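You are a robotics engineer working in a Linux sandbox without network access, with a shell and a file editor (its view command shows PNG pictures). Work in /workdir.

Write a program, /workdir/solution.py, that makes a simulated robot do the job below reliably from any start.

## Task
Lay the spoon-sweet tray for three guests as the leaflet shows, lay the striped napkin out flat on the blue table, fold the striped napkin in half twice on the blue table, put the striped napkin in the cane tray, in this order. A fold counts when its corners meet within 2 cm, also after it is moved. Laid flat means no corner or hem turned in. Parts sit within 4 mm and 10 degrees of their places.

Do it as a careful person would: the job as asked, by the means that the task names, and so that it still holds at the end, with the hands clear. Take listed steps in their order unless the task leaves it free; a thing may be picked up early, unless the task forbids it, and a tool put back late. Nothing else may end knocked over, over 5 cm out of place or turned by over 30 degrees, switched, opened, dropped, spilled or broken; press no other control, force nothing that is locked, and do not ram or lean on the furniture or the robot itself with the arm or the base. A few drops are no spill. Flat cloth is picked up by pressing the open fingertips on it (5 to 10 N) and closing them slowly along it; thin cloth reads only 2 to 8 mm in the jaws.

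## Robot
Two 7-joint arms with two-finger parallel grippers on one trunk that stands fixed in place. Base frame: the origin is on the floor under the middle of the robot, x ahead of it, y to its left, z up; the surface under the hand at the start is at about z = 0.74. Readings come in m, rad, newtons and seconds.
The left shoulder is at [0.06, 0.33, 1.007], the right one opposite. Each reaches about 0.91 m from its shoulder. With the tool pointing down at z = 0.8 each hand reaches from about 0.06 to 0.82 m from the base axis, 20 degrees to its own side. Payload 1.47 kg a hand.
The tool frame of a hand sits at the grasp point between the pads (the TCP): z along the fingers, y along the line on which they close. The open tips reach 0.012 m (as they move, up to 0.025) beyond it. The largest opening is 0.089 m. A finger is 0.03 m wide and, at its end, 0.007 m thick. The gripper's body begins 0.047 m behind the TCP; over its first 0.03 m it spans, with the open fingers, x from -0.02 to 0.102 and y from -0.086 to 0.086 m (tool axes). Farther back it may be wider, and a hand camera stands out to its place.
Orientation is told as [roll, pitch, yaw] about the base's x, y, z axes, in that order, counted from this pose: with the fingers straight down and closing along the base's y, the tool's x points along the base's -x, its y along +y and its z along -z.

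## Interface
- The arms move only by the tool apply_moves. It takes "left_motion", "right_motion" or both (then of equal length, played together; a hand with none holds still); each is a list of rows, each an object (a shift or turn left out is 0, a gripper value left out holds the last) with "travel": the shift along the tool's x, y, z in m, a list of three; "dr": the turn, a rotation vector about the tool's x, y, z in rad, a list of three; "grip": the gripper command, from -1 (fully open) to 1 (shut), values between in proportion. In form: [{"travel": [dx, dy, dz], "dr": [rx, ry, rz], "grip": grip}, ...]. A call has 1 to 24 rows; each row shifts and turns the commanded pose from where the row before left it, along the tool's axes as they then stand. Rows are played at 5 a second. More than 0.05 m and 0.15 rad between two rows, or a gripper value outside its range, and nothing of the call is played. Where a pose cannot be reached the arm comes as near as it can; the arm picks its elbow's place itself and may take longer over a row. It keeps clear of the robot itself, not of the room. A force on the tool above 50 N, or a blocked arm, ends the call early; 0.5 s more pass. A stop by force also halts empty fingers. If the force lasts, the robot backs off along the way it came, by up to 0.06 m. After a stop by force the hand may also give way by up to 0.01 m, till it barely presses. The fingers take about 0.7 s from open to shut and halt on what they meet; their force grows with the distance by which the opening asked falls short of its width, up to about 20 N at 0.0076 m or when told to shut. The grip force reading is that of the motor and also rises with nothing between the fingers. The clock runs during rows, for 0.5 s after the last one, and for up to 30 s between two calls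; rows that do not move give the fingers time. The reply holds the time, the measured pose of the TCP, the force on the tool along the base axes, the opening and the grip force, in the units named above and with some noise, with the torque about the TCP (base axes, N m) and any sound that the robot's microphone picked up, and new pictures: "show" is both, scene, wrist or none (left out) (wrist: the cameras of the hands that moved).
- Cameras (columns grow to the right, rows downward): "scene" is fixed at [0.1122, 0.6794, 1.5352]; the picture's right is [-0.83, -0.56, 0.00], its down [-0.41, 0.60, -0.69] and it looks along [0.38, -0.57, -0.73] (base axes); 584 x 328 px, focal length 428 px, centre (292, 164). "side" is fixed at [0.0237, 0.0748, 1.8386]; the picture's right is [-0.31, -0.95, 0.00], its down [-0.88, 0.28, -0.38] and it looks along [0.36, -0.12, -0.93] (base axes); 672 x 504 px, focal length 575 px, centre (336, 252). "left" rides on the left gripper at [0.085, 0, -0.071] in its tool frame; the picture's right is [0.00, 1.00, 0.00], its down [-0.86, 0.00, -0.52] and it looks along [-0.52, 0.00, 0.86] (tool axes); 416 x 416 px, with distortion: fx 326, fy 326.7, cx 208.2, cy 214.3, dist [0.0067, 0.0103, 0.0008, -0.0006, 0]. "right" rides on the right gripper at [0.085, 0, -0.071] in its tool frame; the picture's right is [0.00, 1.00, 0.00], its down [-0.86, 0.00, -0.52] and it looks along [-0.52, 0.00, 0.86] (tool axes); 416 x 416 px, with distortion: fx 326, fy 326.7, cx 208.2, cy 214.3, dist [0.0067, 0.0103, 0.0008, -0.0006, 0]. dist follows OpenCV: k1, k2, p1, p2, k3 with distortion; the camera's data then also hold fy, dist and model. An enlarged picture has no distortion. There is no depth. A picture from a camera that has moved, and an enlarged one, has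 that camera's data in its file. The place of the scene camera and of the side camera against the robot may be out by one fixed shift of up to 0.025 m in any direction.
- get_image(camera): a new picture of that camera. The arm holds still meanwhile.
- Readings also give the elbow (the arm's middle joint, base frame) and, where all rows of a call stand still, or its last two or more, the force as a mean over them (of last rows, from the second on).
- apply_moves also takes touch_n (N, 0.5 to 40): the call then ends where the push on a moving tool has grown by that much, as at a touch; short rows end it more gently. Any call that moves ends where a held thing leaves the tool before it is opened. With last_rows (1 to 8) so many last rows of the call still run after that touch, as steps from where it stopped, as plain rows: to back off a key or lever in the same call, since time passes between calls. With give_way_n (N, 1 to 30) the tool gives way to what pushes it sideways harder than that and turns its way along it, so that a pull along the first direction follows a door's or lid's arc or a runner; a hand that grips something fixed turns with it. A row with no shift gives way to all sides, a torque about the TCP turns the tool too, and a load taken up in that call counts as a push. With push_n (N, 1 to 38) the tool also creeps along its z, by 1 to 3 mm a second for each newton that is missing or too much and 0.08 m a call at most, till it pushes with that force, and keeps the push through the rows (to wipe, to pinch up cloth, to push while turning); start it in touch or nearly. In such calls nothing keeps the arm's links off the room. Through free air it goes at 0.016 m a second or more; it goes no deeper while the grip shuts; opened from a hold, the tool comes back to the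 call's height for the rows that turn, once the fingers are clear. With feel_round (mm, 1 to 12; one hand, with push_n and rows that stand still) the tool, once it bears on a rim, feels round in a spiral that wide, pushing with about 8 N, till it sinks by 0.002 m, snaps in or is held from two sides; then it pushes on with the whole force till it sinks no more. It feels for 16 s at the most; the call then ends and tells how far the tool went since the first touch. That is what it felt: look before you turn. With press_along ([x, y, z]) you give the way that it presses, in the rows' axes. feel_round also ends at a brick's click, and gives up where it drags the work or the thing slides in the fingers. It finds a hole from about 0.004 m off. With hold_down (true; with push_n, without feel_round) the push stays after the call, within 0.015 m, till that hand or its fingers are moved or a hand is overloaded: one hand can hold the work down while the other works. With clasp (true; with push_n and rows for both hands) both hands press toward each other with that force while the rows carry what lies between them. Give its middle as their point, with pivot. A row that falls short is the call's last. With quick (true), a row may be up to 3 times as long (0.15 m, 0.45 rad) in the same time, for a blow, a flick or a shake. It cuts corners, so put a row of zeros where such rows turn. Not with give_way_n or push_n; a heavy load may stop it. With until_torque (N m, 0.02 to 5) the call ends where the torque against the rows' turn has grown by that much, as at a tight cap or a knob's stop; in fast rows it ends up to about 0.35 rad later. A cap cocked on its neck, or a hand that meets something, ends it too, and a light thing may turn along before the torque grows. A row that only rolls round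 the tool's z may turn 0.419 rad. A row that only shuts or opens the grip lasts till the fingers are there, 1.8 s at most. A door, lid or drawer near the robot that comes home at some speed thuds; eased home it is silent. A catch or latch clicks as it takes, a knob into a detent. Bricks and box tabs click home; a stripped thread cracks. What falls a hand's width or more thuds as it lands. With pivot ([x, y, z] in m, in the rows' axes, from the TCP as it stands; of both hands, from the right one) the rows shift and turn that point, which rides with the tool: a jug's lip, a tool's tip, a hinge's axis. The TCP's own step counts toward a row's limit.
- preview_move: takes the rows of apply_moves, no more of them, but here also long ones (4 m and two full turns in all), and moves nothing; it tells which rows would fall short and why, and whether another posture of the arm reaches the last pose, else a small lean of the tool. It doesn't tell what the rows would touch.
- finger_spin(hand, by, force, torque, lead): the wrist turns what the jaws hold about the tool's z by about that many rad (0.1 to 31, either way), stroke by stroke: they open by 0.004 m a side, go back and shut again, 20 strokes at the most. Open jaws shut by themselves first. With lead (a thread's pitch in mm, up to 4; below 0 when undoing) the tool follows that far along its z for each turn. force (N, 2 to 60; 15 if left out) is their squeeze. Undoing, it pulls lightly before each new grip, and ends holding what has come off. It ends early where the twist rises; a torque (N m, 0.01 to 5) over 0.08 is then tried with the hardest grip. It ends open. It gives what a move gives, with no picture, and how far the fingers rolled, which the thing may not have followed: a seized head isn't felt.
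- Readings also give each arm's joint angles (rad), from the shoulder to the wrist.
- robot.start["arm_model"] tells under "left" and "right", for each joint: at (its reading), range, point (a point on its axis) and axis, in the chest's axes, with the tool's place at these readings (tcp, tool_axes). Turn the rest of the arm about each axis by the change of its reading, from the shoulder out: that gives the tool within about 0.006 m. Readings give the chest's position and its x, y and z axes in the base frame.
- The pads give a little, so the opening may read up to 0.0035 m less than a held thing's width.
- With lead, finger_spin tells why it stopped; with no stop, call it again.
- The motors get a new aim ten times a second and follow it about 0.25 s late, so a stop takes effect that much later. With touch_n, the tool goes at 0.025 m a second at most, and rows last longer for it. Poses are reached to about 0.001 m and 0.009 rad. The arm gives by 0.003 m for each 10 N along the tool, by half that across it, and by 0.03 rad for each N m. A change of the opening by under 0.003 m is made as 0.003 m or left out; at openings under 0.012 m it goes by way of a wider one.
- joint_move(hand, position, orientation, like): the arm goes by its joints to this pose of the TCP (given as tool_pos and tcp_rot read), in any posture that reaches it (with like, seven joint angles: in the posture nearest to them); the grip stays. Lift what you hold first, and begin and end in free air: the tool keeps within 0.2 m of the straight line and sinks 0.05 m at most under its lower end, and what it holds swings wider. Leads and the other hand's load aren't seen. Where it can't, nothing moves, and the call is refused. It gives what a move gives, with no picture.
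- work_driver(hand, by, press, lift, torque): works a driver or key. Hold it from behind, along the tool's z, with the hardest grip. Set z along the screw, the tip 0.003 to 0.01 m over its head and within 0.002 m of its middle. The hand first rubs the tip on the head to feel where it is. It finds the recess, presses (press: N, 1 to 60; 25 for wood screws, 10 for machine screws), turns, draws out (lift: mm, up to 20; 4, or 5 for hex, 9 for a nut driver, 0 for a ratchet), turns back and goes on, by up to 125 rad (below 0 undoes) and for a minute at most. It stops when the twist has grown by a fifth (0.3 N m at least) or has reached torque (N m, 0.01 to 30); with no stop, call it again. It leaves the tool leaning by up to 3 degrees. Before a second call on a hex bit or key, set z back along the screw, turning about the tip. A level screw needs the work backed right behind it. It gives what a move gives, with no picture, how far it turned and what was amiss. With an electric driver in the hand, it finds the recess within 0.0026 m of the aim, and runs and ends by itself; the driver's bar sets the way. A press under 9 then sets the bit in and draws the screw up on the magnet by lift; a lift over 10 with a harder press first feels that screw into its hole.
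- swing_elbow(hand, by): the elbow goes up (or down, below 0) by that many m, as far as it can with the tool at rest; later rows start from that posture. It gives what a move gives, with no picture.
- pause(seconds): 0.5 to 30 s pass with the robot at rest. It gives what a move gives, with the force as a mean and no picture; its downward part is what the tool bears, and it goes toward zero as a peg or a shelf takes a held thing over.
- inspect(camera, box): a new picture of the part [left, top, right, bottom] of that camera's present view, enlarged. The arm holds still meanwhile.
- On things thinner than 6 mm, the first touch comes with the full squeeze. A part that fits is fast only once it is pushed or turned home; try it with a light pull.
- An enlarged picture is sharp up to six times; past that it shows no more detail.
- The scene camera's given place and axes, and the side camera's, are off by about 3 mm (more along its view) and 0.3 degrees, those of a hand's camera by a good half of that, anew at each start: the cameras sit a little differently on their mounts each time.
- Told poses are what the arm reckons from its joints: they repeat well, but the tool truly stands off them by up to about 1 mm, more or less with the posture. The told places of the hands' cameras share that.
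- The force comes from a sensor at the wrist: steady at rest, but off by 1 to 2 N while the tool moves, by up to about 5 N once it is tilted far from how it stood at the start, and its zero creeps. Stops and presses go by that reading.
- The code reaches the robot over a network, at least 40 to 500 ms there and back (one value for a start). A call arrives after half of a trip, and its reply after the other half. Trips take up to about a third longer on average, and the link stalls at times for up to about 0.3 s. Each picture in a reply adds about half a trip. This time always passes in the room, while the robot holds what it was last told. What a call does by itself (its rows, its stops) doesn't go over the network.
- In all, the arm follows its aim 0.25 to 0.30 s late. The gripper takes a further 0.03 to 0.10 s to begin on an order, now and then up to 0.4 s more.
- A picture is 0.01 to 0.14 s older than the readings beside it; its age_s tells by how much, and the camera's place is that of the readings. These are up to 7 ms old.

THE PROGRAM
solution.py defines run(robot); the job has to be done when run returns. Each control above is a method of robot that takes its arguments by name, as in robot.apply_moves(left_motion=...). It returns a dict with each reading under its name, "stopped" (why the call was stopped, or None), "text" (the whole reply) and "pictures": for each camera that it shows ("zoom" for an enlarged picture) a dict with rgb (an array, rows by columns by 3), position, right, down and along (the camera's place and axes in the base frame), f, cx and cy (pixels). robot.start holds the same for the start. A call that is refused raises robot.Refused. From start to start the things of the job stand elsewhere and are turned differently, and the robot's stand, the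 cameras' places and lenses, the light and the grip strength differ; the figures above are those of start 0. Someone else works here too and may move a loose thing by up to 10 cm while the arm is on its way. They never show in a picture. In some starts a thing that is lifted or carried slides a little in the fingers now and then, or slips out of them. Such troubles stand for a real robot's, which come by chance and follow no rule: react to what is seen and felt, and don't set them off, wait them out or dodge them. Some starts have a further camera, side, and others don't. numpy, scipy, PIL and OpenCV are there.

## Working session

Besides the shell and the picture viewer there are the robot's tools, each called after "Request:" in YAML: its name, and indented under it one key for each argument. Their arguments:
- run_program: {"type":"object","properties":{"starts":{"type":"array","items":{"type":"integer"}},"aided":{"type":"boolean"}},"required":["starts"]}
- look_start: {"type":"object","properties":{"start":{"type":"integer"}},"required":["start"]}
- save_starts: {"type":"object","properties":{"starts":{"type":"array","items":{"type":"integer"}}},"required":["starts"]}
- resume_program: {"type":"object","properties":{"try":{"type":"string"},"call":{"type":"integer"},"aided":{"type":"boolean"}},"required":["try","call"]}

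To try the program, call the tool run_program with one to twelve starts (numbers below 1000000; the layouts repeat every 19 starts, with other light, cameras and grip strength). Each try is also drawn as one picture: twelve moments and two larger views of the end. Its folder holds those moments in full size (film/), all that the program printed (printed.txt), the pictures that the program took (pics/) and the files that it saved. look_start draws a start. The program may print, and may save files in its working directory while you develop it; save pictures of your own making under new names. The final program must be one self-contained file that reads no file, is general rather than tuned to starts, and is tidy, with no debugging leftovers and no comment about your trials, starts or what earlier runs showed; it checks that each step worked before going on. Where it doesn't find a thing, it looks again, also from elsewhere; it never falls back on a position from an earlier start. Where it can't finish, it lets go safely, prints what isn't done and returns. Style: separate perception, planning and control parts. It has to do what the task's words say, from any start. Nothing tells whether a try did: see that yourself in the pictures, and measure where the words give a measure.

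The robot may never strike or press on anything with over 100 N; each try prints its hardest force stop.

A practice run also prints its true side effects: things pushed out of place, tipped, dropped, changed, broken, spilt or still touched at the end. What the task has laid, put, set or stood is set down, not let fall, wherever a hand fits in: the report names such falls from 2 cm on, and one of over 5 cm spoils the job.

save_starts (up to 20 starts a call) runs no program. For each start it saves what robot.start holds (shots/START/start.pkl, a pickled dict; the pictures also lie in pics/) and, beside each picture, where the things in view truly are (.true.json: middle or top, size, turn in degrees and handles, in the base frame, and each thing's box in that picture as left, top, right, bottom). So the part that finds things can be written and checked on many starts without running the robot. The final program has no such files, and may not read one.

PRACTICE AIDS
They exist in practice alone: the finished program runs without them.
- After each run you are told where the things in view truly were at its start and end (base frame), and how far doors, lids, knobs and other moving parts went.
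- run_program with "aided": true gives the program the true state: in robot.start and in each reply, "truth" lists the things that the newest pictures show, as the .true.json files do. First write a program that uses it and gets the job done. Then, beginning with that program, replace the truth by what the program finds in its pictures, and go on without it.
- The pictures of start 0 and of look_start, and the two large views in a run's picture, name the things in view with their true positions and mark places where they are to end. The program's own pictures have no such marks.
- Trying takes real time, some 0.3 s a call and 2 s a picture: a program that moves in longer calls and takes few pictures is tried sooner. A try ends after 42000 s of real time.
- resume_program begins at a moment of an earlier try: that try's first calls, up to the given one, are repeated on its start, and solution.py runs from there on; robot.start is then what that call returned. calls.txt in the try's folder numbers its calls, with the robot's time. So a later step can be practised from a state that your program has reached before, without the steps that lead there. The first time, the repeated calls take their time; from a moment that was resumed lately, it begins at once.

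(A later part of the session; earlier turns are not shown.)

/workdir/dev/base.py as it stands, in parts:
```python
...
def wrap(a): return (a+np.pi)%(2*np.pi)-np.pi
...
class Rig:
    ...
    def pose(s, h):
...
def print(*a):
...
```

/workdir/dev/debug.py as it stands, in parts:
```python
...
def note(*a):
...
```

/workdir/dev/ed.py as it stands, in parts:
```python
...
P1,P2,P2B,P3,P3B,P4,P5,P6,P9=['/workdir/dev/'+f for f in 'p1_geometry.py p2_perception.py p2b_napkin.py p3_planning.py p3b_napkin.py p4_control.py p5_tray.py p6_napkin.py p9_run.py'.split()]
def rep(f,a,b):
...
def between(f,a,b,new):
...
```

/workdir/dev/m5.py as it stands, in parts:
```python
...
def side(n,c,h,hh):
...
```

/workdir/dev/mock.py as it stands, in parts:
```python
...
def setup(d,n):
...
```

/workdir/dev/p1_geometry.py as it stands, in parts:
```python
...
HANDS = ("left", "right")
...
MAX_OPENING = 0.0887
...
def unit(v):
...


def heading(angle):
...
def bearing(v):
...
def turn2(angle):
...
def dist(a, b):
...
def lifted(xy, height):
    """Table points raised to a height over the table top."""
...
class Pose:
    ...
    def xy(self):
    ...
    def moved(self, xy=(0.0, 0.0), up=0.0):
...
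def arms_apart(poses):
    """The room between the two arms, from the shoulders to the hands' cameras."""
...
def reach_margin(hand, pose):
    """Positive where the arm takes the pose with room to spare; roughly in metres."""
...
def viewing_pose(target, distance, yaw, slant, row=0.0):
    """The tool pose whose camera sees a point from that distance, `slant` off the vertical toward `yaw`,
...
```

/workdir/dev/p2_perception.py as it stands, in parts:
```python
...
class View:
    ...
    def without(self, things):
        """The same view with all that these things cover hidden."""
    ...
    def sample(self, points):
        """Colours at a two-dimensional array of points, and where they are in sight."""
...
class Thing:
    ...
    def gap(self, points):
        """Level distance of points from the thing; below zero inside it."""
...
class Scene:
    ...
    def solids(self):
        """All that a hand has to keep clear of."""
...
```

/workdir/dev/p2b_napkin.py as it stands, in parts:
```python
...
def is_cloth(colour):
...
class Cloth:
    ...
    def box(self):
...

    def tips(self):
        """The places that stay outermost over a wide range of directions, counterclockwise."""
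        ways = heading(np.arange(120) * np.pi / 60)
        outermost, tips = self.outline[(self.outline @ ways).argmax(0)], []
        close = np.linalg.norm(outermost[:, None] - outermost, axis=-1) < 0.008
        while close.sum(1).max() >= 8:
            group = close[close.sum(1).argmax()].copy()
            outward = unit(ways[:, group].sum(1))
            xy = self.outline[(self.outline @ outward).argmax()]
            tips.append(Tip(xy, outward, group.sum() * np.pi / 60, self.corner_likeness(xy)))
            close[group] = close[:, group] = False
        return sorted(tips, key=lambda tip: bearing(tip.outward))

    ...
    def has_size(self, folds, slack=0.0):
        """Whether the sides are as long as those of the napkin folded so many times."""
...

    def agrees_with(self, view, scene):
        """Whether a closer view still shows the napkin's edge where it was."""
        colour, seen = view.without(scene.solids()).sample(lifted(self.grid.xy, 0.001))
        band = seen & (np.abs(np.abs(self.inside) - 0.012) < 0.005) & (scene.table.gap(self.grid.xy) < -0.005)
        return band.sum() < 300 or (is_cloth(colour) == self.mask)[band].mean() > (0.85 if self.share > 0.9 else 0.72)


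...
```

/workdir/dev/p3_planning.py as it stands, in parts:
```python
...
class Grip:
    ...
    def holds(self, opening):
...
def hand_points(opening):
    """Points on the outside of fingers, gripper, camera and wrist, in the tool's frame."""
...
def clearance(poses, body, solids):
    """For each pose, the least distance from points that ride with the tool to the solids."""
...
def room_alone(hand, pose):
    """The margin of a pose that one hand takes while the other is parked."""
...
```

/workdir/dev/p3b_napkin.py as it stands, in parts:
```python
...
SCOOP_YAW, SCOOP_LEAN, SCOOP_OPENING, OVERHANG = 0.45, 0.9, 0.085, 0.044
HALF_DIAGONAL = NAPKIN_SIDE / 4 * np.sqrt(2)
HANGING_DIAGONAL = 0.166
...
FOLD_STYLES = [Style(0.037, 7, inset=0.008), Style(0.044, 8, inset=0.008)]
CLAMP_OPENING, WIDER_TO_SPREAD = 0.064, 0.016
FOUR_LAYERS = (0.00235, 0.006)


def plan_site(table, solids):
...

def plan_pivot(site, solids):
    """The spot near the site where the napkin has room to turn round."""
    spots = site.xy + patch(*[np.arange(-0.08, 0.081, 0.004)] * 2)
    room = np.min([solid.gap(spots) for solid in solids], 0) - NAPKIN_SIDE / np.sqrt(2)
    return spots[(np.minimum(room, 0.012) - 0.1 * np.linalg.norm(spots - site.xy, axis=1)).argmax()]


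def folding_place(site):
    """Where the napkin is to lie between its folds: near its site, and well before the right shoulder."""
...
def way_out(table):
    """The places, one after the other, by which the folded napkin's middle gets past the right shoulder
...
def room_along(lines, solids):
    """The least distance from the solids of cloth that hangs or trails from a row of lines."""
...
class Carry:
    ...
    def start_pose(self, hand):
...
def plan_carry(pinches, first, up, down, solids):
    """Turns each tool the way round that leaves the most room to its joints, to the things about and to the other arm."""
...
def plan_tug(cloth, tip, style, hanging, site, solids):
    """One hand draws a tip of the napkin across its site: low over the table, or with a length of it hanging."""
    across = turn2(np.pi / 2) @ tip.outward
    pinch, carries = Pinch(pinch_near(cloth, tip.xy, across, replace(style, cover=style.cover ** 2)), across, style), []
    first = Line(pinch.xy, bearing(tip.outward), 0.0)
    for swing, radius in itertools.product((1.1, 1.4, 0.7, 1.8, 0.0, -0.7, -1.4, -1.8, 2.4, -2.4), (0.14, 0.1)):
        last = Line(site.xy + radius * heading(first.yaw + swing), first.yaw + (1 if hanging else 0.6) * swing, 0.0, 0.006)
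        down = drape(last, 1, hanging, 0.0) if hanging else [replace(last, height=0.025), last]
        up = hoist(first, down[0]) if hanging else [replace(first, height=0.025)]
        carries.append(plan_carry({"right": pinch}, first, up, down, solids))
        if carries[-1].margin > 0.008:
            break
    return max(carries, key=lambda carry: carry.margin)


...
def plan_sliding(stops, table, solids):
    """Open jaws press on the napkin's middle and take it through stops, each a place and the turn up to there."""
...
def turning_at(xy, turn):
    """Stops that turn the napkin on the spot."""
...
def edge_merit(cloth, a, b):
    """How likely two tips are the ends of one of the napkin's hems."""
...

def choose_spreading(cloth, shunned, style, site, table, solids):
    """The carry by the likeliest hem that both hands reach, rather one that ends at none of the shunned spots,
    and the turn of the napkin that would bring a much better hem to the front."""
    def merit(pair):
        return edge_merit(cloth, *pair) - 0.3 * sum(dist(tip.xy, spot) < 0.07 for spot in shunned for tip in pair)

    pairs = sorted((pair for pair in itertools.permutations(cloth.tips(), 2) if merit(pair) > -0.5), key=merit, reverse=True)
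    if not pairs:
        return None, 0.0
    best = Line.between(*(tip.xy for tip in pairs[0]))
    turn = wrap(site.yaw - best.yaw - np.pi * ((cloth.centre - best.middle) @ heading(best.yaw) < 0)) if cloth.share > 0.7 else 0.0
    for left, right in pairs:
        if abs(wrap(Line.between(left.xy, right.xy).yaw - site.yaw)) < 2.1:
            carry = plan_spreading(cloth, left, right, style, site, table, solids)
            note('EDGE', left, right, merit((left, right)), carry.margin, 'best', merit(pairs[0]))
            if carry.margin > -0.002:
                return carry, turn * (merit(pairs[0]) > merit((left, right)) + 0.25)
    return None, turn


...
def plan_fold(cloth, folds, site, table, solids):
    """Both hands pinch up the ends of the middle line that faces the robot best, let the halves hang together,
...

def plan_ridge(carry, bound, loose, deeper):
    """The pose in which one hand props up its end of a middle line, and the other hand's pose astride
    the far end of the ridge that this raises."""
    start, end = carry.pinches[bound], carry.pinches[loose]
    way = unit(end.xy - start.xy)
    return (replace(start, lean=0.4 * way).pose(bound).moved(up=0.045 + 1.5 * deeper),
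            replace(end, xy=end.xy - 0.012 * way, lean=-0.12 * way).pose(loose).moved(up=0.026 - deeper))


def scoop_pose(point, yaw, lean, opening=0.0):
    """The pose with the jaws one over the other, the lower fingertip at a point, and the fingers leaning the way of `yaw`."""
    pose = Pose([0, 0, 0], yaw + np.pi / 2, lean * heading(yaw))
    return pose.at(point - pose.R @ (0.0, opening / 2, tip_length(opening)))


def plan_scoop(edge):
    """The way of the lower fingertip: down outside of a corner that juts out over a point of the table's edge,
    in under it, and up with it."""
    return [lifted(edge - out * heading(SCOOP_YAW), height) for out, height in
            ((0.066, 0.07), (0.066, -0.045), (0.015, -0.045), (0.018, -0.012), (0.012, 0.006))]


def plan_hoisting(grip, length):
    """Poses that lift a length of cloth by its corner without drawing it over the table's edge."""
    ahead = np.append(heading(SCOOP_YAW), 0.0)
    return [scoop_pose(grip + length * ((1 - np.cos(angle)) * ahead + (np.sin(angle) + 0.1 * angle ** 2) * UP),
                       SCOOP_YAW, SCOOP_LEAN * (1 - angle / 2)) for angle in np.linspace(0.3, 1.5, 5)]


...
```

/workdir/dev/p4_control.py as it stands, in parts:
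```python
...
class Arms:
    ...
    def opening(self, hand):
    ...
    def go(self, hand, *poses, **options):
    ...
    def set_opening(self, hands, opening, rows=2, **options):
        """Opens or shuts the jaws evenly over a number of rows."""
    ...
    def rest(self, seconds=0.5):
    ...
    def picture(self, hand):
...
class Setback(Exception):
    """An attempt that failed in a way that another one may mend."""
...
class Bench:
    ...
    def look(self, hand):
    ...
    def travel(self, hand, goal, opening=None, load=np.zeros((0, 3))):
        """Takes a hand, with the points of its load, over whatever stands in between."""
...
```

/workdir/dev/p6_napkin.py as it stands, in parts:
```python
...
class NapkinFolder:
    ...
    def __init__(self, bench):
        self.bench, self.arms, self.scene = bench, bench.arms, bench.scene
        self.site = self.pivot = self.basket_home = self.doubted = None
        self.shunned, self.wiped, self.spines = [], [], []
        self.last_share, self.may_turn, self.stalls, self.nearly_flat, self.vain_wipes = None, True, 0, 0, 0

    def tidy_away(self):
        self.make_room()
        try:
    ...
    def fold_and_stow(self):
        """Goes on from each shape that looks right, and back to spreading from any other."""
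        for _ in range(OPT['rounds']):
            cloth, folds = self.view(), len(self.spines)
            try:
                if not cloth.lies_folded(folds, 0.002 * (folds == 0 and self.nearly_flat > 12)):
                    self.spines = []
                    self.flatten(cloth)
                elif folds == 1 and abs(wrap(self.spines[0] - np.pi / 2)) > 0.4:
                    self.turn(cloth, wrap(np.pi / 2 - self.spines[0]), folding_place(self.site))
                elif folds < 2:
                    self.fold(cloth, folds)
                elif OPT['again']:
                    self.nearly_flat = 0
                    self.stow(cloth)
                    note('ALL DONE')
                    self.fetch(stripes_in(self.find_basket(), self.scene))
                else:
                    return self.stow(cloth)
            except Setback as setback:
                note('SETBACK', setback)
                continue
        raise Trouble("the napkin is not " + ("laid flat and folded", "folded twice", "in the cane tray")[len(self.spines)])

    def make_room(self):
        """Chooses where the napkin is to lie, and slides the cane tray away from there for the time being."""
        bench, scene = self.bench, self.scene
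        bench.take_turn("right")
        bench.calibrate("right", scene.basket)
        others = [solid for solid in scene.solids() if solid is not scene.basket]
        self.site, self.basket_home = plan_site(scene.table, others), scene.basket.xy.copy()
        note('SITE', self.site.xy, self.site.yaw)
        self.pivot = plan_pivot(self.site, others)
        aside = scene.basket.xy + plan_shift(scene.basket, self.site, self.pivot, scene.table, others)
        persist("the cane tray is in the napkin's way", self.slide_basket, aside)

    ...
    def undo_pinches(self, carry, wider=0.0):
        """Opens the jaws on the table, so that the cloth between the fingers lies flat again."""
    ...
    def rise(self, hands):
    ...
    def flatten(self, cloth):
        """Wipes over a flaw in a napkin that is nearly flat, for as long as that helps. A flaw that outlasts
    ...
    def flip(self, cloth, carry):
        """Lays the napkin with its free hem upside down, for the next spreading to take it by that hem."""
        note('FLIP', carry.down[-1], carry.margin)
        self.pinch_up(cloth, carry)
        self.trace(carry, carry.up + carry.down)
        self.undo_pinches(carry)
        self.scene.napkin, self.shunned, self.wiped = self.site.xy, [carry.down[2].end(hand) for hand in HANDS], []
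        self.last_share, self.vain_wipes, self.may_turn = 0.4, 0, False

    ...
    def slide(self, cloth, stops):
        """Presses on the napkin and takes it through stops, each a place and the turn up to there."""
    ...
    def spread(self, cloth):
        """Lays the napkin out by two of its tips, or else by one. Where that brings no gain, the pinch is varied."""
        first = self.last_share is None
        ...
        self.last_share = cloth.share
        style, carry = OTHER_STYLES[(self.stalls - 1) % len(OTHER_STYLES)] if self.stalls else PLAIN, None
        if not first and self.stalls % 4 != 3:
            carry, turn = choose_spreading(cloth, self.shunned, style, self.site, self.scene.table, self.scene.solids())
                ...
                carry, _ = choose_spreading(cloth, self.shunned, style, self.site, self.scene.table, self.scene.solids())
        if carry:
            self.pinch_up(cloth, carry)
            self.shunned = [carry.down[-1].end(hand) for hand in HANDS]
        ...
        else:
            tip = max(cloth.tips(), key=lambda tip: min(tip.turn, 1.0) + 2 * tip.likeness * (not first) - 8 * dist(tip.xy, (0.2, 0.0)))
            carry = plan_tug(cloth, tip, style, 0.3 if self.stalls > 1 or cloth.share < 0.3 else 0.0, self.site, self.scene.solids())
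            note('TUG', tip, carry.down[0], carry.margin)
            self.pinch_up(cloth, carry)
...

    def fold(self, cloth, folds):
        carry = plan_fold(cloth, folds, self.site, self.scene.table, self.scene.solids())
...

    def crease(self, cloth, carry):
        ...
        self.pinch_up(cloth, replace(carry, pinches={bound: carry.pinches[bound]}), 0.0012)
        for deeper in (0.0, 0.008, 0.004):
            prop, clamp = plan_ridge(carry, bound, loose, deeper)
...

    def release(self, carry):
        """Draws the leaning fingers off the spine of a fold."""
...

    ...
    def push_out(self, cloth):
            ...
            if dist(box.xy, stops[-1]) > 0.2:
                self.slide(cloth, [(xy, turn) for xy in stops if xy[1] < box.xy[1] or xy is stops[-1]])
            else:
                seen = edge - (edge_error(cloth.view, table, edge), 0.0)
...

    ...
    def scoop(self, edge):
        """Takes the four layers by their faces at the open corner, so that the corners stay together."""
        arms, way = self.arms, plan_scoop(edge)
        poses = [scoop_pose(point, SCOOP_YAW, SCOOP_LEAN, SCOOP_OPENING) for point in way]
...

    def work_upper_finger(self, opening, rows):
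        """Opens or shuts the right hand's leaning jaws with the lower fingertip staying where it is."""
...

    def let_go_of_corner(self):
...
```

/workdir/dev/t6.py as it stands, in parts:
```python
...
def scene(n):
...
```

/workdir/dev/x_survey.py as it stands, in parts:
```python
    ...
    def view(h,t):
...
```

View /workdir/v/a.png

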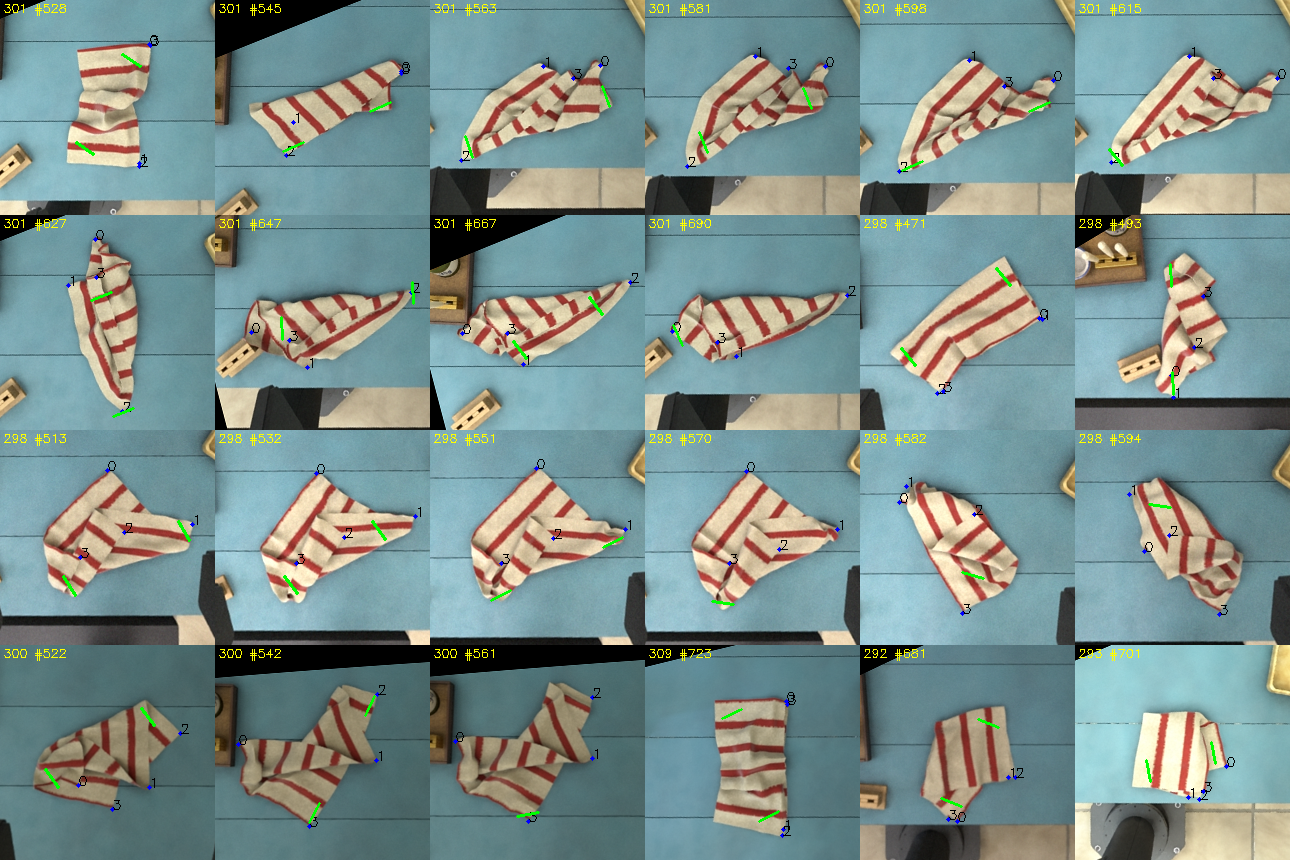

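```bash
cd /workdir/dev; cat > e1.py <<'E'
from ed import *
rep(P2B,'''    def agrees_with(self, view, scene):''','''    def jut_in(self, view, corner, sight):
        """How far beyond one of its corners a view from low over the napkin shows cloth: the more, the higher that corner stands."""
        colour, seen = view.sample(lifted(self.grid.xy, 0.001))
        along, across = np.moveaxis((self.grid.xy - corner) @ turn2(sight), -1, 0)
        near = (np.abs(across) < 0.025) & (np.abs(along) < 0.05)
        labels, _ = ndimage.label(is_cloth(colour) & seen & near)
        shown = np.isin(labels, labels[self.mask & (labels > 0)])
        return along[shown].max(initial=0.0) - along[self.mask & near].max(initial=0.0)

    def agrees_with(self, view, scene):''')
rep(P2B,'''def jut_in(self, view, corner, sight):''','''def jut_in(self, view, scene, corner, sight):''')
rep(P2B,'''        colour, seen = view.sample(lifted(self.grid.xy, 0.001))
        along, across''','''        colour, seen = view.without(scene.solids()).sample(lifted(self.grid.xy, 0.001))
        along, across''')
rep(P2B,'''(np.abs(along) < 0.05)
        labels''','''(np.abs(along) < 0.05) & (scene.table.gap(self.grid.xy) < -0.004)
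        labels''')
rep(P2B,'''    def tips(self):''','''    def corners_toward(self, way):
        """The two corners of the side that faces a way."""
        return sorted(self.corners(), key=lambda corner: corner @ heading(way))[2:]

    def tips(self):''')

rep(P3B,'''def choose_spreading(cloth, shunned, style, site, table, solids):''','''def is_among(tip, spots):
    return any(dist(tip.xy, spot) < 0.07 for spot in spots)


def choose_tug(cloth, shunned, first):
    """The tip to draw out with one hand: at first the one nearest to the robot, later a true corner at none of the shunned spots."""
    return max(cloth.tips(), key=lambda tip: min(tip.turn, 1.0) + 2 * tip.likeness * (not first) - is_among(tip, shunned)
               - (8 if first else 3) * dist(tip.xy, (0.2, 0.0)))


def choose_spreading(cloth, shunned, stuck, style, site, table, solids):''')
rep(P3B,'''rather one that ends at none of the shunned spots,
    and the turn of the napkin that would bring a much better hem to the front."""
    def merit(pair):
        return edge_merit(cloth, *pair) - 0.3 * sum(dist(tip.xy, spot) < 0.07 for spot in shunned for tip in pair)
''','''rather one that ends at none of the shunned spots,
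    least of all at two if the work is stuck; and the turn of the napkin that would bring a much better hem to the front."""
    def merit(pair):
        old = [is_among(tip, shunned) for tip in pair]
        return edge_merit(cloth, *pair) - 0.3 * sum(old) - 3 * (stuck and all(old))
''')
rep(P3B,''' < 0)) if cloth.share > 0.7 else 0.0
''',''' < 0))
    gain = 0.25 if cloth.share > 0.7 else 2.0
''')
rep(P3B,'''merit((left, right)) + 0.25)
    return None, turn''','''merit((left, right)) + gain)
    return None, turn * (merit(pairs[0]) > gain - 0.5)''')
rep(P3B,'''        carries.append(plan_carry({"right": pinch}, first, up, down, solids))
''','''        carries.append(plan_carry({"right": pinch}, first, up, down, solids))
        if hanging:
            carries[-1].margin = min(carries[-1].margin, 0.3 * (room_along(down, solids) - 0.03))
''')

rep(P6,'''                    self.spines = []
                    self.flatten(cloth)
                elif folds == 1 and abs(wrap(self.spines[0] - np.pi / 2)) > 0.4:
                    self.turn(cloth, wrap(np.pi / 2 - self.spines[0]), folding_place(self.site))
''','''                    self.give_up_folds(cloth)
                    self.flatten(cloth)
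                elif folds == 1 and abs(np.cos(self.spines[0])) > 0.4:
                    self.turn(cloth, wrap(np.pi - self.raised_end(cloth)), folding_place(self.site))
''')
rep(P6,'''    def make_room(self):''','''    def give_up_folds(self, cloth):
        """Leaves a napkin that is folded amiss to be spread again by its open corners."""
        if self.spines:
            self.shunned = [corner for spine in self.spines for corner in cloth.corners_toward(spine)]
            self.spines, self.stalls, self.may_turn = [], 0, True

    def make_room(self):''')
rep(P6,'''self.last_share, self.vain_wipes, self.may_turn = 0.4, 0, False''','''self.last_share, self.vain_wipes, self.may_turn, self.flipped = 0.4, 0, False, True''')
rep(P6,'''        self.last_share, self.may_turn, self.stalls, self.nearly_flat, self.vain_wipes = None, True, 0, 0, 0
''','''        self.last_share, self.may_turn, self.flipped = None, True, False
        self.stalls = self.nearly_flat = self.vain_wipes = 0
''')
between(P6,'''        if not first and self.stalls % 4 != 3:''','''        if carry:
            self.pinch_up''','''        stuck, self.flipped = self.flipped or self.stalls > 0 or cloth.share > 0.85 and not cloth.has_size(0), False
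        setting = stuck, style, self.site, self.scene.table, self.scene.solids()
        if not first and self.stalls % 4 != 3 and cloth.share > 0.32:
            carry, turn = choose_spreading(cloth, self.shunned, *setting)
            turning = abs(turn) > 0.3 and (self.may_turn and cloth.share < 0.94 or not carry and cloth.share > 0.7)
            self.may_turn = not turning
            if turning:
                self.turn(cloth, turn, self.site.xy)
                cloth = self.view()
                carry, _ = choose_spreading(cloth, self.shunned, *setting)
''')
between(P6,'''            tip = max(cloth.tips(), key''','''            note('TUG''','''            tip = choose_tug(cloth, self.shunned, first)
            carry = plan_tug(cloth, tip, style, 0.3 if self.stalls > 1 or self.shunned else 0.0, self.site, self.scene.solids())
''')
rep(P6,'''    def fold(self, cloth, folds):''','''    def raised_end(self, cloth):
        """The way to that end of the napkin, folded once, whose corner stands higher. That end is to come on top,
        because a raised corner that is drawn over the table on its face gets bent under."""
        corners, juts = cloth.corners_toward(self.spines[0] + np.pi), {}
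        for corner, other in (corners, corners[::-1]):
            sight = bearing(corner - other)
            self.bench.travel("right", grazing_pose(corner, sight, self.scene.solids()), MAX_OPENING)
            juts[sight] = cloth.jut_in(self.bench.look("right"), self.scene, corner, sight) + 0.002 * np.sin(sight)
        note('JUTS', self.arms.robot.n, {round(k, 1): round(1000 * v) for k, v in juts.items()})
        return max(juts, key=juts.get)

    def fold(self, cloth, folds):''')
rep(P6,'''                self.turn(cloth, wrap(np.pi / 2 - self.spines[0]), folding_place(self.site))
            else:''','''                self.turn(cloth, wrap(np.pi / 2 - self.spines[0], np.pi), folding_place(self.site))
            else:''')
rep(P3B,'''def plan_pivot(site, solids):''','''def grazing_pose(corner, sight, solids):
    """The right hand's pose that looks at a corner from low over the napkin."""
    poses = [viewing_pose(lifted(corner, 0), distance, sight, 1.2, row) for distance in (0.27, 0.24) for row in (-0.3, -0.42, -0.15)]
    return max(poses, key=lambda pose: min(room_alone("right", pose), clearance([pose], hand_points(MAX_OPENING), solids)[0], 0.02))


def plan_pivot(site, solids):''')
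E
python3 e1.py; sed -n 1,110p p3_planning.py; cat mock.py
```

```text
# ======================================================================================
# Planning
# ======================================================================================

PARKED = {"left": Pose([0.25, 0.62, 1.10], 4.1), "right": Pose([0.25, -0.62, 1.10], 2.2)}
EASY_REACH = {"left": np.array([0.46, 0.25]), "right": np.array([0.46, -0.25])}
SURVEY_SPOTS = {"left": [(0.38, 0.32), (0.38, 0.08), (0.62, 0.08), (0.84, 0.14), (0.62, 0.32), (0.62, 0.55), (0.38, 0.55)],
                "right": [(0.38, -0.45), (0.62, -0.45), (0.62, -0.18), (0.38, -0.18)]}
TILTS = (0.0, -0.2, 0.2, -0.4, 0.4, -0.55)
TILT_COST = 5.0


@dataclass
class Grip:
    """How a kind is held: its width, the room left on each side before and after, and how high the fingertips are."""
    width: float
    room_before: float
    room_after: float
    tips_at: float

    def opening(self, room):
        return self.width + 2 * room

    def holds(self, opening):
        return abs(opening - self.width + 0.0015) < 0.004


GRIPS = {"jar": Grip(0.049, 0.008, 0.004, 0.032), "glass": Grip(0.0475, 0.008, 0.004, 0.047),
         "dish": Grip(0.058, 0.007, 0.003, 0.018), "fork": Grip(0.0105, 0.01, 0.007, 0.072),
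         "fallen jar": Grip(0.049, 0.012, 0.006, 0.009), "fallen glass": Grip(0.045, 0.016, 0.006, 0.009)}
RIGHTING_LEANS = (0.95, -0.6)


def hand_points(opening):
    """Points on the outside of fingers, gripper, camera and wrist, in the tool's frame."""
    tip = tip_length(opening)
    points = [(x, side * min(opening / 2 + out, 0.086), tip - back) for side in (-1, 1) for x in (-0.015, 0, 0.015)
              for out, back in ((0, 0), (0.007, 0), (0.013, 0.01), (0.013, 0.025), (0.014, 0.04),
                                (0.022, 0.052), (0.034, 0.064), (0.048, 0.078))]
    points += [(x, y, -0.047) for x in (-0.022, 0, 0.022) for y in np.linspace(-0.05, 0.05, 5)]
    points += [(x, y, z) for x, z in ((-0.046, -0.07), (0.068, -0.06), (0.09, -0.052), (0.103, -0.075))
               for y in (-0.018, 0, 0.018)]
    points += [(*(0.055 * heading(angle)), z) for angle in np.arange(8) * np.pi / 4 for z in (-0.11, -0.17, -0.24)]
    return np.array(points)


def clearance(poses, body, solids):
    """For each pose, the least distance from points that ride with the tool to the solids."""
    points = np.array([pose.p + body @ pose.R.T for pose in poses])
    least = np.full(len(poses), 1.0)
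    for solid in solids:
        if solid.gap(np.array([pose.xy for pose in poses])).min() > 0.2:
            continue
        gap, over = solid.gap(points), points[..., 2] - TABLE_Z - solid.lift - solid.kind.height
        apart = np.hypot(np.maximum(gap, 0), np.maximum(over, 0)) + np.minimum(np.maximum(gap, over), 0)
        least = np.minimum(least, apart.min(1))
    return least


def apart_from(solids, thing):
    """The solids without the thing itself, what it stands on, and the forks in its row."""
    return [solid for solid in solids if solid.gap(thing.xy) > (0.05 if solid.kind is thing.kind is FORK else 0)]


def room_alone(hand, pose):
    """The margin of a pose that one hand takes while the other is parked."""
    margin = reach_margin(hand, pose)
    return min(margin, arms_apart({**PARKED, hand: pose}) - 0.036) if margin > 0 and SIDE[hand] * pose.p[1] < 0 else margin


def grasp_pose(thing, yaw, tilt):
    grip = GRIPS[thing.kind.name]
    rise = (tip_length(grip.width) if abs(tilt) < 0.3 or grip.tips_at < 0.02 else 0.018) * np.cos(tilt)
    rise += 0.015 * abs(np.sin(tilt)) * (grip.tips_at < 0.02)
    return Pose(lifted(thing.xy, thing.lift + grip.tips_at + rise), yaw, heading(yaw) * tilt)


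def best_grasp(hand, thing, tilt, room, solids):
    """The cheapest way to have the open jaws around a thing, and its cost."""
    yaws = thing.yaw + np.arange(0, 2 * np.pi, np.pi if thing.kind.period else np.pi / 36)
    poses = [grasp_pose(thing, yaw, tilt) for yaw in yaws]
    reach = np.array([min(room_alone(hand, pose), room_alone(hand, pose.moved(up=0.11))) for pose in poses])
    clear = clearance(poses, hand_points(GRIPS[thing.kind.name].opening(room)), apart_from(solids, thing))
    twist = np.array([abs(arm_posture(hand, pose)[2] - np.pi) for pose in poses])
    in_row = [solid.xy - thing.xy for solid in solids if solid.kind is thing.kind is FORK and dist(solid.xy, thing.xy) < 0.06]
    hidden = np.array([any(offset @ heading(yaw) < -0.01 for offset in in_row) for yaw in yaws])
    cost = (2e4 * np.maximum(0.015 - clear, 0) ** 2 + 50 * (clear < 0.001) + 40 * np.maximum(0.03 - reach, 0)
            + 1000 * (reach < 0) + 0.1 * twist + TILT_COST * abs(tilt) + 2 * hidden)
    return poses[cost.argmin()], cost.min()


@dataclass
class Transfer:
    hand: str
    tilt: float
    pick: Pose
    place: Pose
    cost: float


def plan_transfer(part, goal, solids, hands=HANDS):
    """Chooses the hand, its tilt, and how it stands at a part and at the part's goal."""
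    grip, plans = GRIPS[part.kind.name], []
    for tilt in TILTS:
        if plans and min(plan.cost for plan in plans) < 2 * TILT_COST * abs(tilt):
            continue
        for hand in hands:
            pick, pick_cost = best_grasp(hand, part, tilt, grip.room_before, solids)
# kinematic stand-in, only to catch exceptions
import sys; sys.path.insert(0,'/workdir/dev')
from t5 import *
import lib
class Mock:
    class Refused(Exception): pass
    def __init__(s,v):
        s.start=dict(v.picture['readings']); s.r=dict(s.start); s.v=v; s.n=0; s.floor=0.026; s.held=0.002; s.calls=[]
    def put(s,h,p,R):
        s.r[h+'_tool_pos']=list(p); s.r[h+'_tcp_rot']=list(Rotation.from_matrix(R@TOOL_DOWN).as_euler('xyz'))
        P=Pose.from_axes(p,R,0); j=list(s.r[h+'_joint angles']); j[6]=(arm_posture(h,P)[2]-np.pi)*SIDE[h]; j[2]=0; s.r[h+'_joint angles']=j
    def apply_moves(s,touch_n=None,**kw):
        s.n+=1; s.r=dict(s.r,stopped=None,text=''); L=set()
        for h in HANDS:
            rows=kw.get(h+'_motion')
            if rows is None: continue
            assert 1<=len(rows)<=24; L.add(len(rows))
            p=np.array(s.r[h+'_tool_pos']); R=Rotation.from_euler('xyz',s.r[h+'_tcp_rot']).as_matrix()@TOOL_DOWN
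            for r in rows:
                t=np.array(r.get('travel',[0,0,0])); d=np.array(r.get('dr',[0,0,0.])); assert np.linalg.norm(t)<=0.05 and np.linalg.norm(d)<=0.15 and abs(r.get('grip',0))<=1 and len(t)==3,r
                p=p+R@t; R=R@rotation(d)
                if 'grip' in r: s.r[h+'_width']=max((1-r['grip'])/2*MAX_OPENING,s.held); s.r[h+'_grip_force']=20*(r['grip']>0.95)
                if touch_n and p[2]-TABLE_Z<s.floor: p[2]=TABLE_Z+s.floor; s.r['stopped']='as was asked'; break
            s.put(h,p,R); s.calls.append((h,Pose.from_axes(p,R,0),reach_margin(h,Pose.from_axes(p,R,0))))
        assert len(L)==1
        return s.r
    def get_image(s,camera): return {'pictures':{camera:s.v.picture}}
    def pause(s,**k): return s.r
    swing_elbow=joint_move=pause
def setup(d,n):
    for l in open(d+'/log.txt'):
        if l.startswith('SITE'): x=[float(a) for a in re.findall(r'-?\d+\.\d*',l)]; site=Thing(NAPKIN,np.array(x[:2]),x[2])
    v=load(f'{d}/c{n:03d}.pkl'); t=[t for t in v.truth if t['name']=='striped napkin'][0]
    S=scene_of(d); S.loose=[]; S.seated=[(k,p) for k in (JAR,GLASS,DISH) for p in POCKETS[k.name]]; S.forks_in_block=[]; S.forks_in_rack=list(SLOTS)
    O=[q for q in S.solids() if q is not S.basket]; pv=plan_pivot(site,O); S.basket.xy=S.basket.xy+plan_shift(S.basket,site,pv,S.table,O)
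    B=Bench(Mock(v)); B.scene=S; F=NapkinFolder(B); F.site=site; F.pivot=pv; F.spine=0.0; c=Cloth([v],Grid.around(t['centre'][:2],0.28,0.001),S); F.view=lambda:c
    return F,c
if __name__=='__main__':
    d='/workdir/runs/031_start160'
    F,c=setup(d,486); F.flatten(c)
    F,c=setup(d,347); F.flatten(c); F.flatten(c)
    for i in range(5): F.flatten(c)
    F.turn(c,3.0,F.site.xy)
    F,c=setup('/workdir/runs/045_start247',652); F.flatten(c); F.flatten(c)
    F,c=setup(d,401); F.fold(c,0)
    F,c=setup(d,416); F.arms.robot.held=0.003; F.spines=[1.57]; F.fold(c,1); print(F.arms.robot.n)
    F.find_basket=lambda: F.bench.look('right'); F.arms.robot.held=0.004; F.scene.refresh=lambda *a,**k: True
    try: F.stow(setup(d,431)[1])
    except Setback as e: print(e)
    F.scoop(scooping_place(F.scene.table)); F.lay_in_basket()
    F.fetch(Thing(NAPKIN,F.scene.basket.xy))
    try: F.slide_basket(F.scene.basket.xy+0.05)
    except Setback as e: print(e)
    T=TrayLayer(F.bench); S=F.scene; S.forks_in_block=list(SLOTS); S.forks_in_rack=[]; F.arms.robot.held=0.0102; F.bench.calibrated=set(HANDS); F.arms.robot.floor=0.1; _p=T.put; T.put=lambda *a:(setattr(F.arms.robot,"floor",0.113),_p(*a)); S.align_tray=lambda *a:True
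    _f=F.arms.force; F.arms.force=lambda h: -4000*max(0,(F.arms.pose(h).xy-S.rack_fork(SLOTS[0]).xy)@F.arms.pose(h).R[:2,1]-0.021)*F.arms.pose(h).R[:,1]
    T.stand_fork(SLOTS[0])
    S.forks_in_rack=list(SLOTS); T.fork_holds={s:T.fork_holds[SLOTS[0]] for s in SLOTS}; _fl=S.fork_lean; S.fork_lean=lambda v,s:_fl(v,s)+0.01*(s==SLOTS[0]); T.straighten_forks(); print('ok')
```

```bash
cd /workdir/dev; cat > e2.py <<'E'
from ed import *
between(P3B,'def plan_ridge(','def scoop_pose(','''def ridge_pose(carry, bound, hand, share, height):
    """A hand's pose at a share of the way along a middle line, counted from the end that the bound hand holds.
    The hands lean apart."""
    start, end = (carry.pinches[each].xy for each in sorted(HANDS, key=lambda each: each != bound))
    lean = (0.4 if hand == bound else -0.12 - 0.3 * (0.9 - share)) * unit(end - start)
    return replace(carry.pinches[hand], xy=start + share * (end - start), lean=lean).pose(hand).moved(up=height)


def narrowed(line, bound, span):
    """The line with the other hand brought nearer to the bound one."""
    return replace(line, middle=line.end(bound) + span / 2 * unit(line.middle - line.end(bound)), span=span,
                   splay=line.splay + 2 * max(0.105 - span, 0))


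''')
rep(P3B,'''FOUR_LAYERS = (0.00235, 0.006)
''','''FOUR_LAYERS = (0.00235, 0.006)
CLAMPS = [(0.9, 0.026), (0.5, 0.016), (0.9, 0.026), (0.68, 0.02)]
''')
between(P6,'''        for deeper in (0.0, 0.008, 0.004):''','''    def release(self''','''        arms.go(bound, ridge_pose(carry, bound, bound, 0.0, 0.045), speed=0.05)
        if not self.clamp_ridge(carry, bound, loose) or arms.opening(bound) < 0.0012:
            arms.set_opening([loose], CLAMP_OPENING)
            self.rise([loose])
            arms.go(bound, carry.start_pose(bound).moved(up=0.006), speed=0.05)
            self.undo_pinches(replace(carry, pinches={bound: carry.pinches[bound]}), 0.03)
            self.give_up_folds(cloth)
            raise Setback("the jaws missed it")
        span = dist(*(pose.p + 0.012 * pose.R[:, 2] for pose in map(arms.pose, HANDS)))
        carry.up, carry.down = ([narrowed(line, bound, span) for line in lines] for lines in (carry.up, carry.down))

    def clamp_ridge(self, carry, bound, loose):
        """Whether a hand gets all four layers of the ridge at its open side. Where the ridge is too low there,
        it is first drawn up halfway along."""
        arms = self.arms
        self.bench.travel(loose, ridge_pose(carry, bound, loose, CLAMPS[0][0], 0.1), CLAMP_OPENING)
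        for share, height in CLAMPS:
            arms.go(loose, ridge_pose(carry, bound, loose, share, height), speed=0.08)
            note('SNAP ridge', arms.picture(loose) and arms.robot.n)
            arms.set_opening([loose], 0.0, rows=8)
            note('PINCH', *['%s%.1f' % (h[0], 1000 * arms.opening(h)) for h in (bound, loose)], carry.margin, FOLD_STYLES[1], 'CLAMP', loose, share)
            if FOUR_LAYERS[0] < arms.opening(loose) < FOUR_LAYERS[1]:
                if share > 0.5:
                    return True
                arms.go(loose, arms.pose(loose).moved(up=0.026), speed=0.04)
            arms.set_opening([loose], CLAMP_OPENING, rows=4)
        return False

''')
rep(P6,'''                self.slide(cloth, [(xy, turn) for xy in stops if xy[1] < box.xy[1] or xy is stops[-1]])
''','''                self.slide(cloth, [*((xy, min(turn, 0.5 * turn)) for xy in stops[:-1] if xy[1] < box.xy[1]), (stops[-1], turn)])
''')
E
python3 e2.py; grep -n "stops\[:-1\] if" p6_napkin.py; grep -n "def solids" -A22 p2_perception.py
```

```text
365:                self.slide(cloth, [*((xy, min(turn, 0.5 * turn)) for xy in stops[:-1] if xy[1] < box.xy[1]), (stops[-1], turn)])
434:    def solids(self):
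435-        """All that a hand has to keep clear of."""
436-        solids = self.upright() + [thing for thing in (self.tray, self.block, self.basket) if thing]
437-        if self.tray:
438-            solids.append(self.rack())
439-        if self.leaflet:
440-            solids += [Thing(Kind("leaflet", (0.1 - 0.015 * step, 0.215), 0.0, 0.046 * (step + 1)),
441-                             self.leaflet.outward((0.015 * step, 0)), self.leaflet.yaw) for step in range(6)]
442-        return solids
443-
444-    def missing(self, kind):
445-        """How many parts of a kind are neither seated nor found elsewhere."""
446-        kinds = [seat[0] for seat in self.seated] + [STOOD_UP.get(part.kind, part.kind) for part in self.loose]
447-        return len(POCKETS[kind.name]) - kinds.count(kind)
448-
449-    def credible(self, part):
450-        """Tells a true part from a chance likeness and from its picture on the leaflet."""
451-        return part.score > 0.62 and not (self.leaflet and self.leaflet.gap(part.xy) < 0.03)
452-
453-    def survey(self, views, strays):
454-        """Finds all things anew in views from high up, if asked also parts in odd places. Tells whether nothing is missing."""
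455-        def best(kind, cell, count=1, yaws=None):
456-            return find(views, kind, Grid(*self.AREA, cell), self.table, count, yaws, self.standing())
```

```bash
cd /workdir/dev; cat > e3.py <<'E'
from ed import *
rep(P6,'min(turn, 0.5 * turn)','min(turn, 0.0)')
between(P3B,'def plan_scoop(','def plan_hoisting(','''def plan_scoop(edge, bite):
    """The way of the lower fingertip: down outside of a corner that juts out over a point of the table's edge,
    in under it, and up with a length `bite` of it."""
    return [lifted(edge - out * heading(SCOOP_YAW), height) for out, height in
            ((0.066, 0.07), (0.066, -0.045), (0.015, -0.045), (0.018, -0.012), (OVERHANG - bite, 0.006))]


''')
rep(P3B,'''HALF_DIAGONAL = ''','''BITES = (0.016, 0.023, 0.032)
HALF_DIAGONAL = ''')
between(P6,'''        arms, way = self.arms, plan_scoop(edge)''','''    def work_upper_finger''','''        arms = self.arms
        for bite in BITES:
            way = plan_scoop(edge, bite)
            poses = [scoop_pose(point, SCOOP_YAW, SCOOP_LEAN, SCOOP_OPENING) for point in way]
            if bite == BITES[0]:
                self.bench.travel("right", poses[0], SCOOP_OPENING)
                arms.go("right", *poses[1:3], speed=0.08)
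            else:
                self.work_upper_finger(SCOOP_OPENING, 6)
            arms.go("right", *poses[3:], speed=0.03)
            self.work_upper_finger(0.0, 9)
            note('SCOOP %.1f' % (1000 * arms.opening("right")), bite)
            arms.rest()
            note('SETTLED %.1f' % (1000 * arms.opening("right")))
        if arms.opening("right") < 0.0015:
            self.let_go_of_corner()
            raise Setback("the jaws missed its corner")
        arms.go("right", *plan_hoisting(way[-1], HANGING_DIAGONAL), speed=0.1)

''')
rep('/workdir/dev/mock.py',"    F,c=setup(d,416); F.arms.robot.held=0.003; F.spines=[1.57]; F.fold(c,1);","""    F,c=setup(d,416); F.spines=[0.0]; print(F.raised_end(c)); F.give_up_folds(c); F.last_share=1; F.flatten(c)
    F,c=setup(d,416); F.spines=[-1.57]
    try: F.fold(c,1)
    except Setback as e: print(e)
    F,c=setup(d,416); F.arms.robot.held=0.003; F.spines=[1.57]; F.fold(c,1);""")
E
python3 e3.py; OMP_NUM_THREADS=1 python3 mock.py 2>&1 | cut -c1-140 | tail -42
cat > t84.py <<'E'
# planner check of grazing poses, ridge poses, narrowed folds and mirrored push-out on once-folded states of run 066
from mock import *
import lib; lib.note=lambda *a:None
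for s,n1,n2 in ((292,414,424),(293,663,672),(294,698,708),(296,541,552),(297,615,625),(298,400,409),(300,451,461),(301,492,501),(302,611,624),(309,525,534)):
    d='/workdir/runs/066_start%d'%s; F,c=setup(d,n1); S=F.scene; so=S.solids(); cs=c.corners_toward(np.pi); o=[]
    for a,b in (cs,cs[::-1]):
        p=grazing_pose(a,bearing(a-b),so); o+=[room_alone('right',p),clearance([p],hand_points(MAX_OPENING),so)[0]]
    for ang in (1.57,-1.8): o.append(plan_sliding([(c.centre,0),*turning_at(F.pivot,ang),(folding_place(F.site),ang)],S.table,so).margin)
    F,c=setup(d,n2); k=plan_fold(c,1,F.site,S.table,so); r=[]
    for bound,loose in (HANDS,HANDS[::-1]):
        P=ridge_pose(k,bound,bound,0,0.045); r.append(min(reach_margin(bound,P),clearance([P],hand_points(0),so)[0]))
        r.append(min(min(arms_apart({bound:P,loose:Q}),reach_margin(loose,Q)) for sh,h in CLAMPS+[(0.9,0.1)] for Q in [ridge_pose(k,bound,loose,sh,h)]))
        for span in (0.11,0.082):
            W=k.poses([narrowed(l,bound,span) for l in k.up+k.down]); r.append(min(arms_apart(dict(zip(W,ps))) for ps in zip(*W.values())))
    st=way_out(S.table); m=plan_sliding([(folding_place(F.site),0),(st[0],0),(st[1],0),(st[2],1.24)],S.table,so).margin
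    print(s,np.round(np.array(o)*1000),'h%.3f'%p.height,np.round(np.array(r)*1000),round(m*1000))
E
OMP_NUM_THREADS=1 python3 t84.py
```

```text
SNAP ridge 13
PINCH r2.0 l2.0 0.01244194968204726 Style(opening=0.044, push=8, cover=1.0, inset=0.008, turn=0.0) CLAMP left 0.9
SNAP ridge 16
PINCH r2.0 l2.0 0.01244194968204726 Style(opening=0.044, push=8, cover=1.0, inset=0.008, turn=0.0) CLAMP left 0.68
the jaws missed it
FOLD Line(middle=array([ 0.4834, -0.0248]), yaw=-0.03923347681349787, span=0.12319968245895534, height=0.17125612693580236, tilt=0.0, splay=
PINCH l3.0 0.01244194968204726 Style(opening=0.044, push=8, cover=1.0, inset=0.008, turn=0.0)
SNAP ridge 8
PINCH l3.0 r3.0 0.01244194968204726 Style(opening=0.044, push=8, cover=1.0, inset=0.008, turn=0.0) CLAMP right 0.9
14
TURN right -0.5803766096327365 0.018835995151344848
it was moved
SCOOP 4.0 0.016
SETTLED 4.0
SCOOP 4.0 0.023
SETTLED 4.0
SCOOP 4.0 0.032
SETTLED 4.0
STOW <lib.Pose object at 0x7f2167cde970> 0.03700521816912149
PINCH r4.0 0.040457460719032584 Style(opening=0.05, push=10, cover=1.0, inset=0.0, turn=0.0)
RIM 0.004 [0.05 0.05]
PLAN fork Transfer(hand='left', tilt=0.0, pick=<lib.Pose object at 0x7f2167cdca60>, place=<lib.Pose object at 0x7f2167cdf620>, cost=np.float
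TINES [ 0.     0.    96.905]
DOWN fork 0 [0. 0.] 0.0 0.01609499999999997
ROCK 21.0 1.9999999999999327 0.3000000000000277
LEAN -0.024 []
LEAN 0.0 []
LEAN 0.024 []
ROCK 21.0 1.9999999999999327 0.3000000000000277
LEAN -0.024 []
LEAN 0.0 []
LEAN 0.024 []
ROCK 21.0 1.9999999999999327 0.3000000000000277
LEAN -0.024 []
LEAN 0.0 []
LEAN 0.024 []
ROCK 21.0 1.9999999999999327 0.3000000000000277
LEAN -0.024 []
LEAN 0.0 []
LEAN 0.024 []
ROCK 21.0 1.9999999999999327 0.3000000000000277
okTraceback (most recent call last):
  File "/workdir/dev/t84.py", line 5, in <module>
    d='/workdir/runs/066_start%d'%s; F,c=setup(d,n1); S=F.scene; so=S.solids(); cs=c.corners_toward(np.pi); o=[]
                                         ~~~~~^^^^^^
  File "/workdir/dev/mock.py", line 34, in setup
    S=scene_of(d); S.loose=[]; S.seated=[(k,p) for k in (JAR,GLASS,DISH) for p in POCKETS[k.name]]; S.forks_in_block=[]; S.forks_in_rack=list(SLOTS)
  File "/workdir/dev/t5.py", line 8, in scene_of
    S.survey([load(p) for p in sorted(glob.glob(d+'/c*.pkl'))[:10]]); pickle.dump(S.__dict__,open(f,'wb'))
    ~~~~~~~~^^^^^^^^^^^^^^^^^^^^^^^^^^^^^^^^^^^^^^^^^^^^^^^^^^^^^^^^
TypeError: Scene.survey() missing 1 required positional argument: 'strays'
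```

```bash
cd /workdir/dev; sed -i 's/\[:10\]\]); pickle/[:11]],False); pickle/' t5.py; time OMP_NUM_THREADS=1 python3 t84.py
```

```text
292 [ 65.  76.  32. 169.  27.  27.] h0.061 [37. 29. 24. 11. 44. 34. 24. 11.] 19
293 [  32. 1000.   66. 1000.   28.   28.] h0.061 [30. 30. 24. 11. 48. 33. 24. 11.] 19
294 [  37. 1000.   60.   96.   18.   18.] h0.061 [27. 26. 24. 11. 49. 32. 24. 11.] 12
296 [ 38. 142.  59.  66.  18.  18.] h0.061 [21. 26. 24. 11. 51. 34. 24. 11.] 13
297 [  30. 1000.   66. 1000.   27.   27.] h0.061 [29. 28. 24. 11. 46. 33. 24. 11.] 15
298 [ 31.  74.  27. 159.  14.  14.] h0.077 [17. 26. 24. 11. 51. 33. 24. 11.] 13
300 [  48. 1000.   52. 1000.   28.   28.] h0.061 [43. 33. 24. 11. 57. 30. 24. 11.] 19
301 [ 30. 147.  66.  64.  27.  27.] h0.061 [30. 28. 24. 11. 46. 33. 24. 11.] 15
302 [  36. 1000.   59. 1000.   20.   20.] h0.061 [27. 28. 24. 11. 51. 33. 24. 11.] 13
309 [  58. 1000.   40. 1000.   20.   20.] h0.061 [28. 28. 24. 11. 51. 33. 24. 11.] 11
real	3m56.519s
user	3m45.179s
sys	0m15.721s
```

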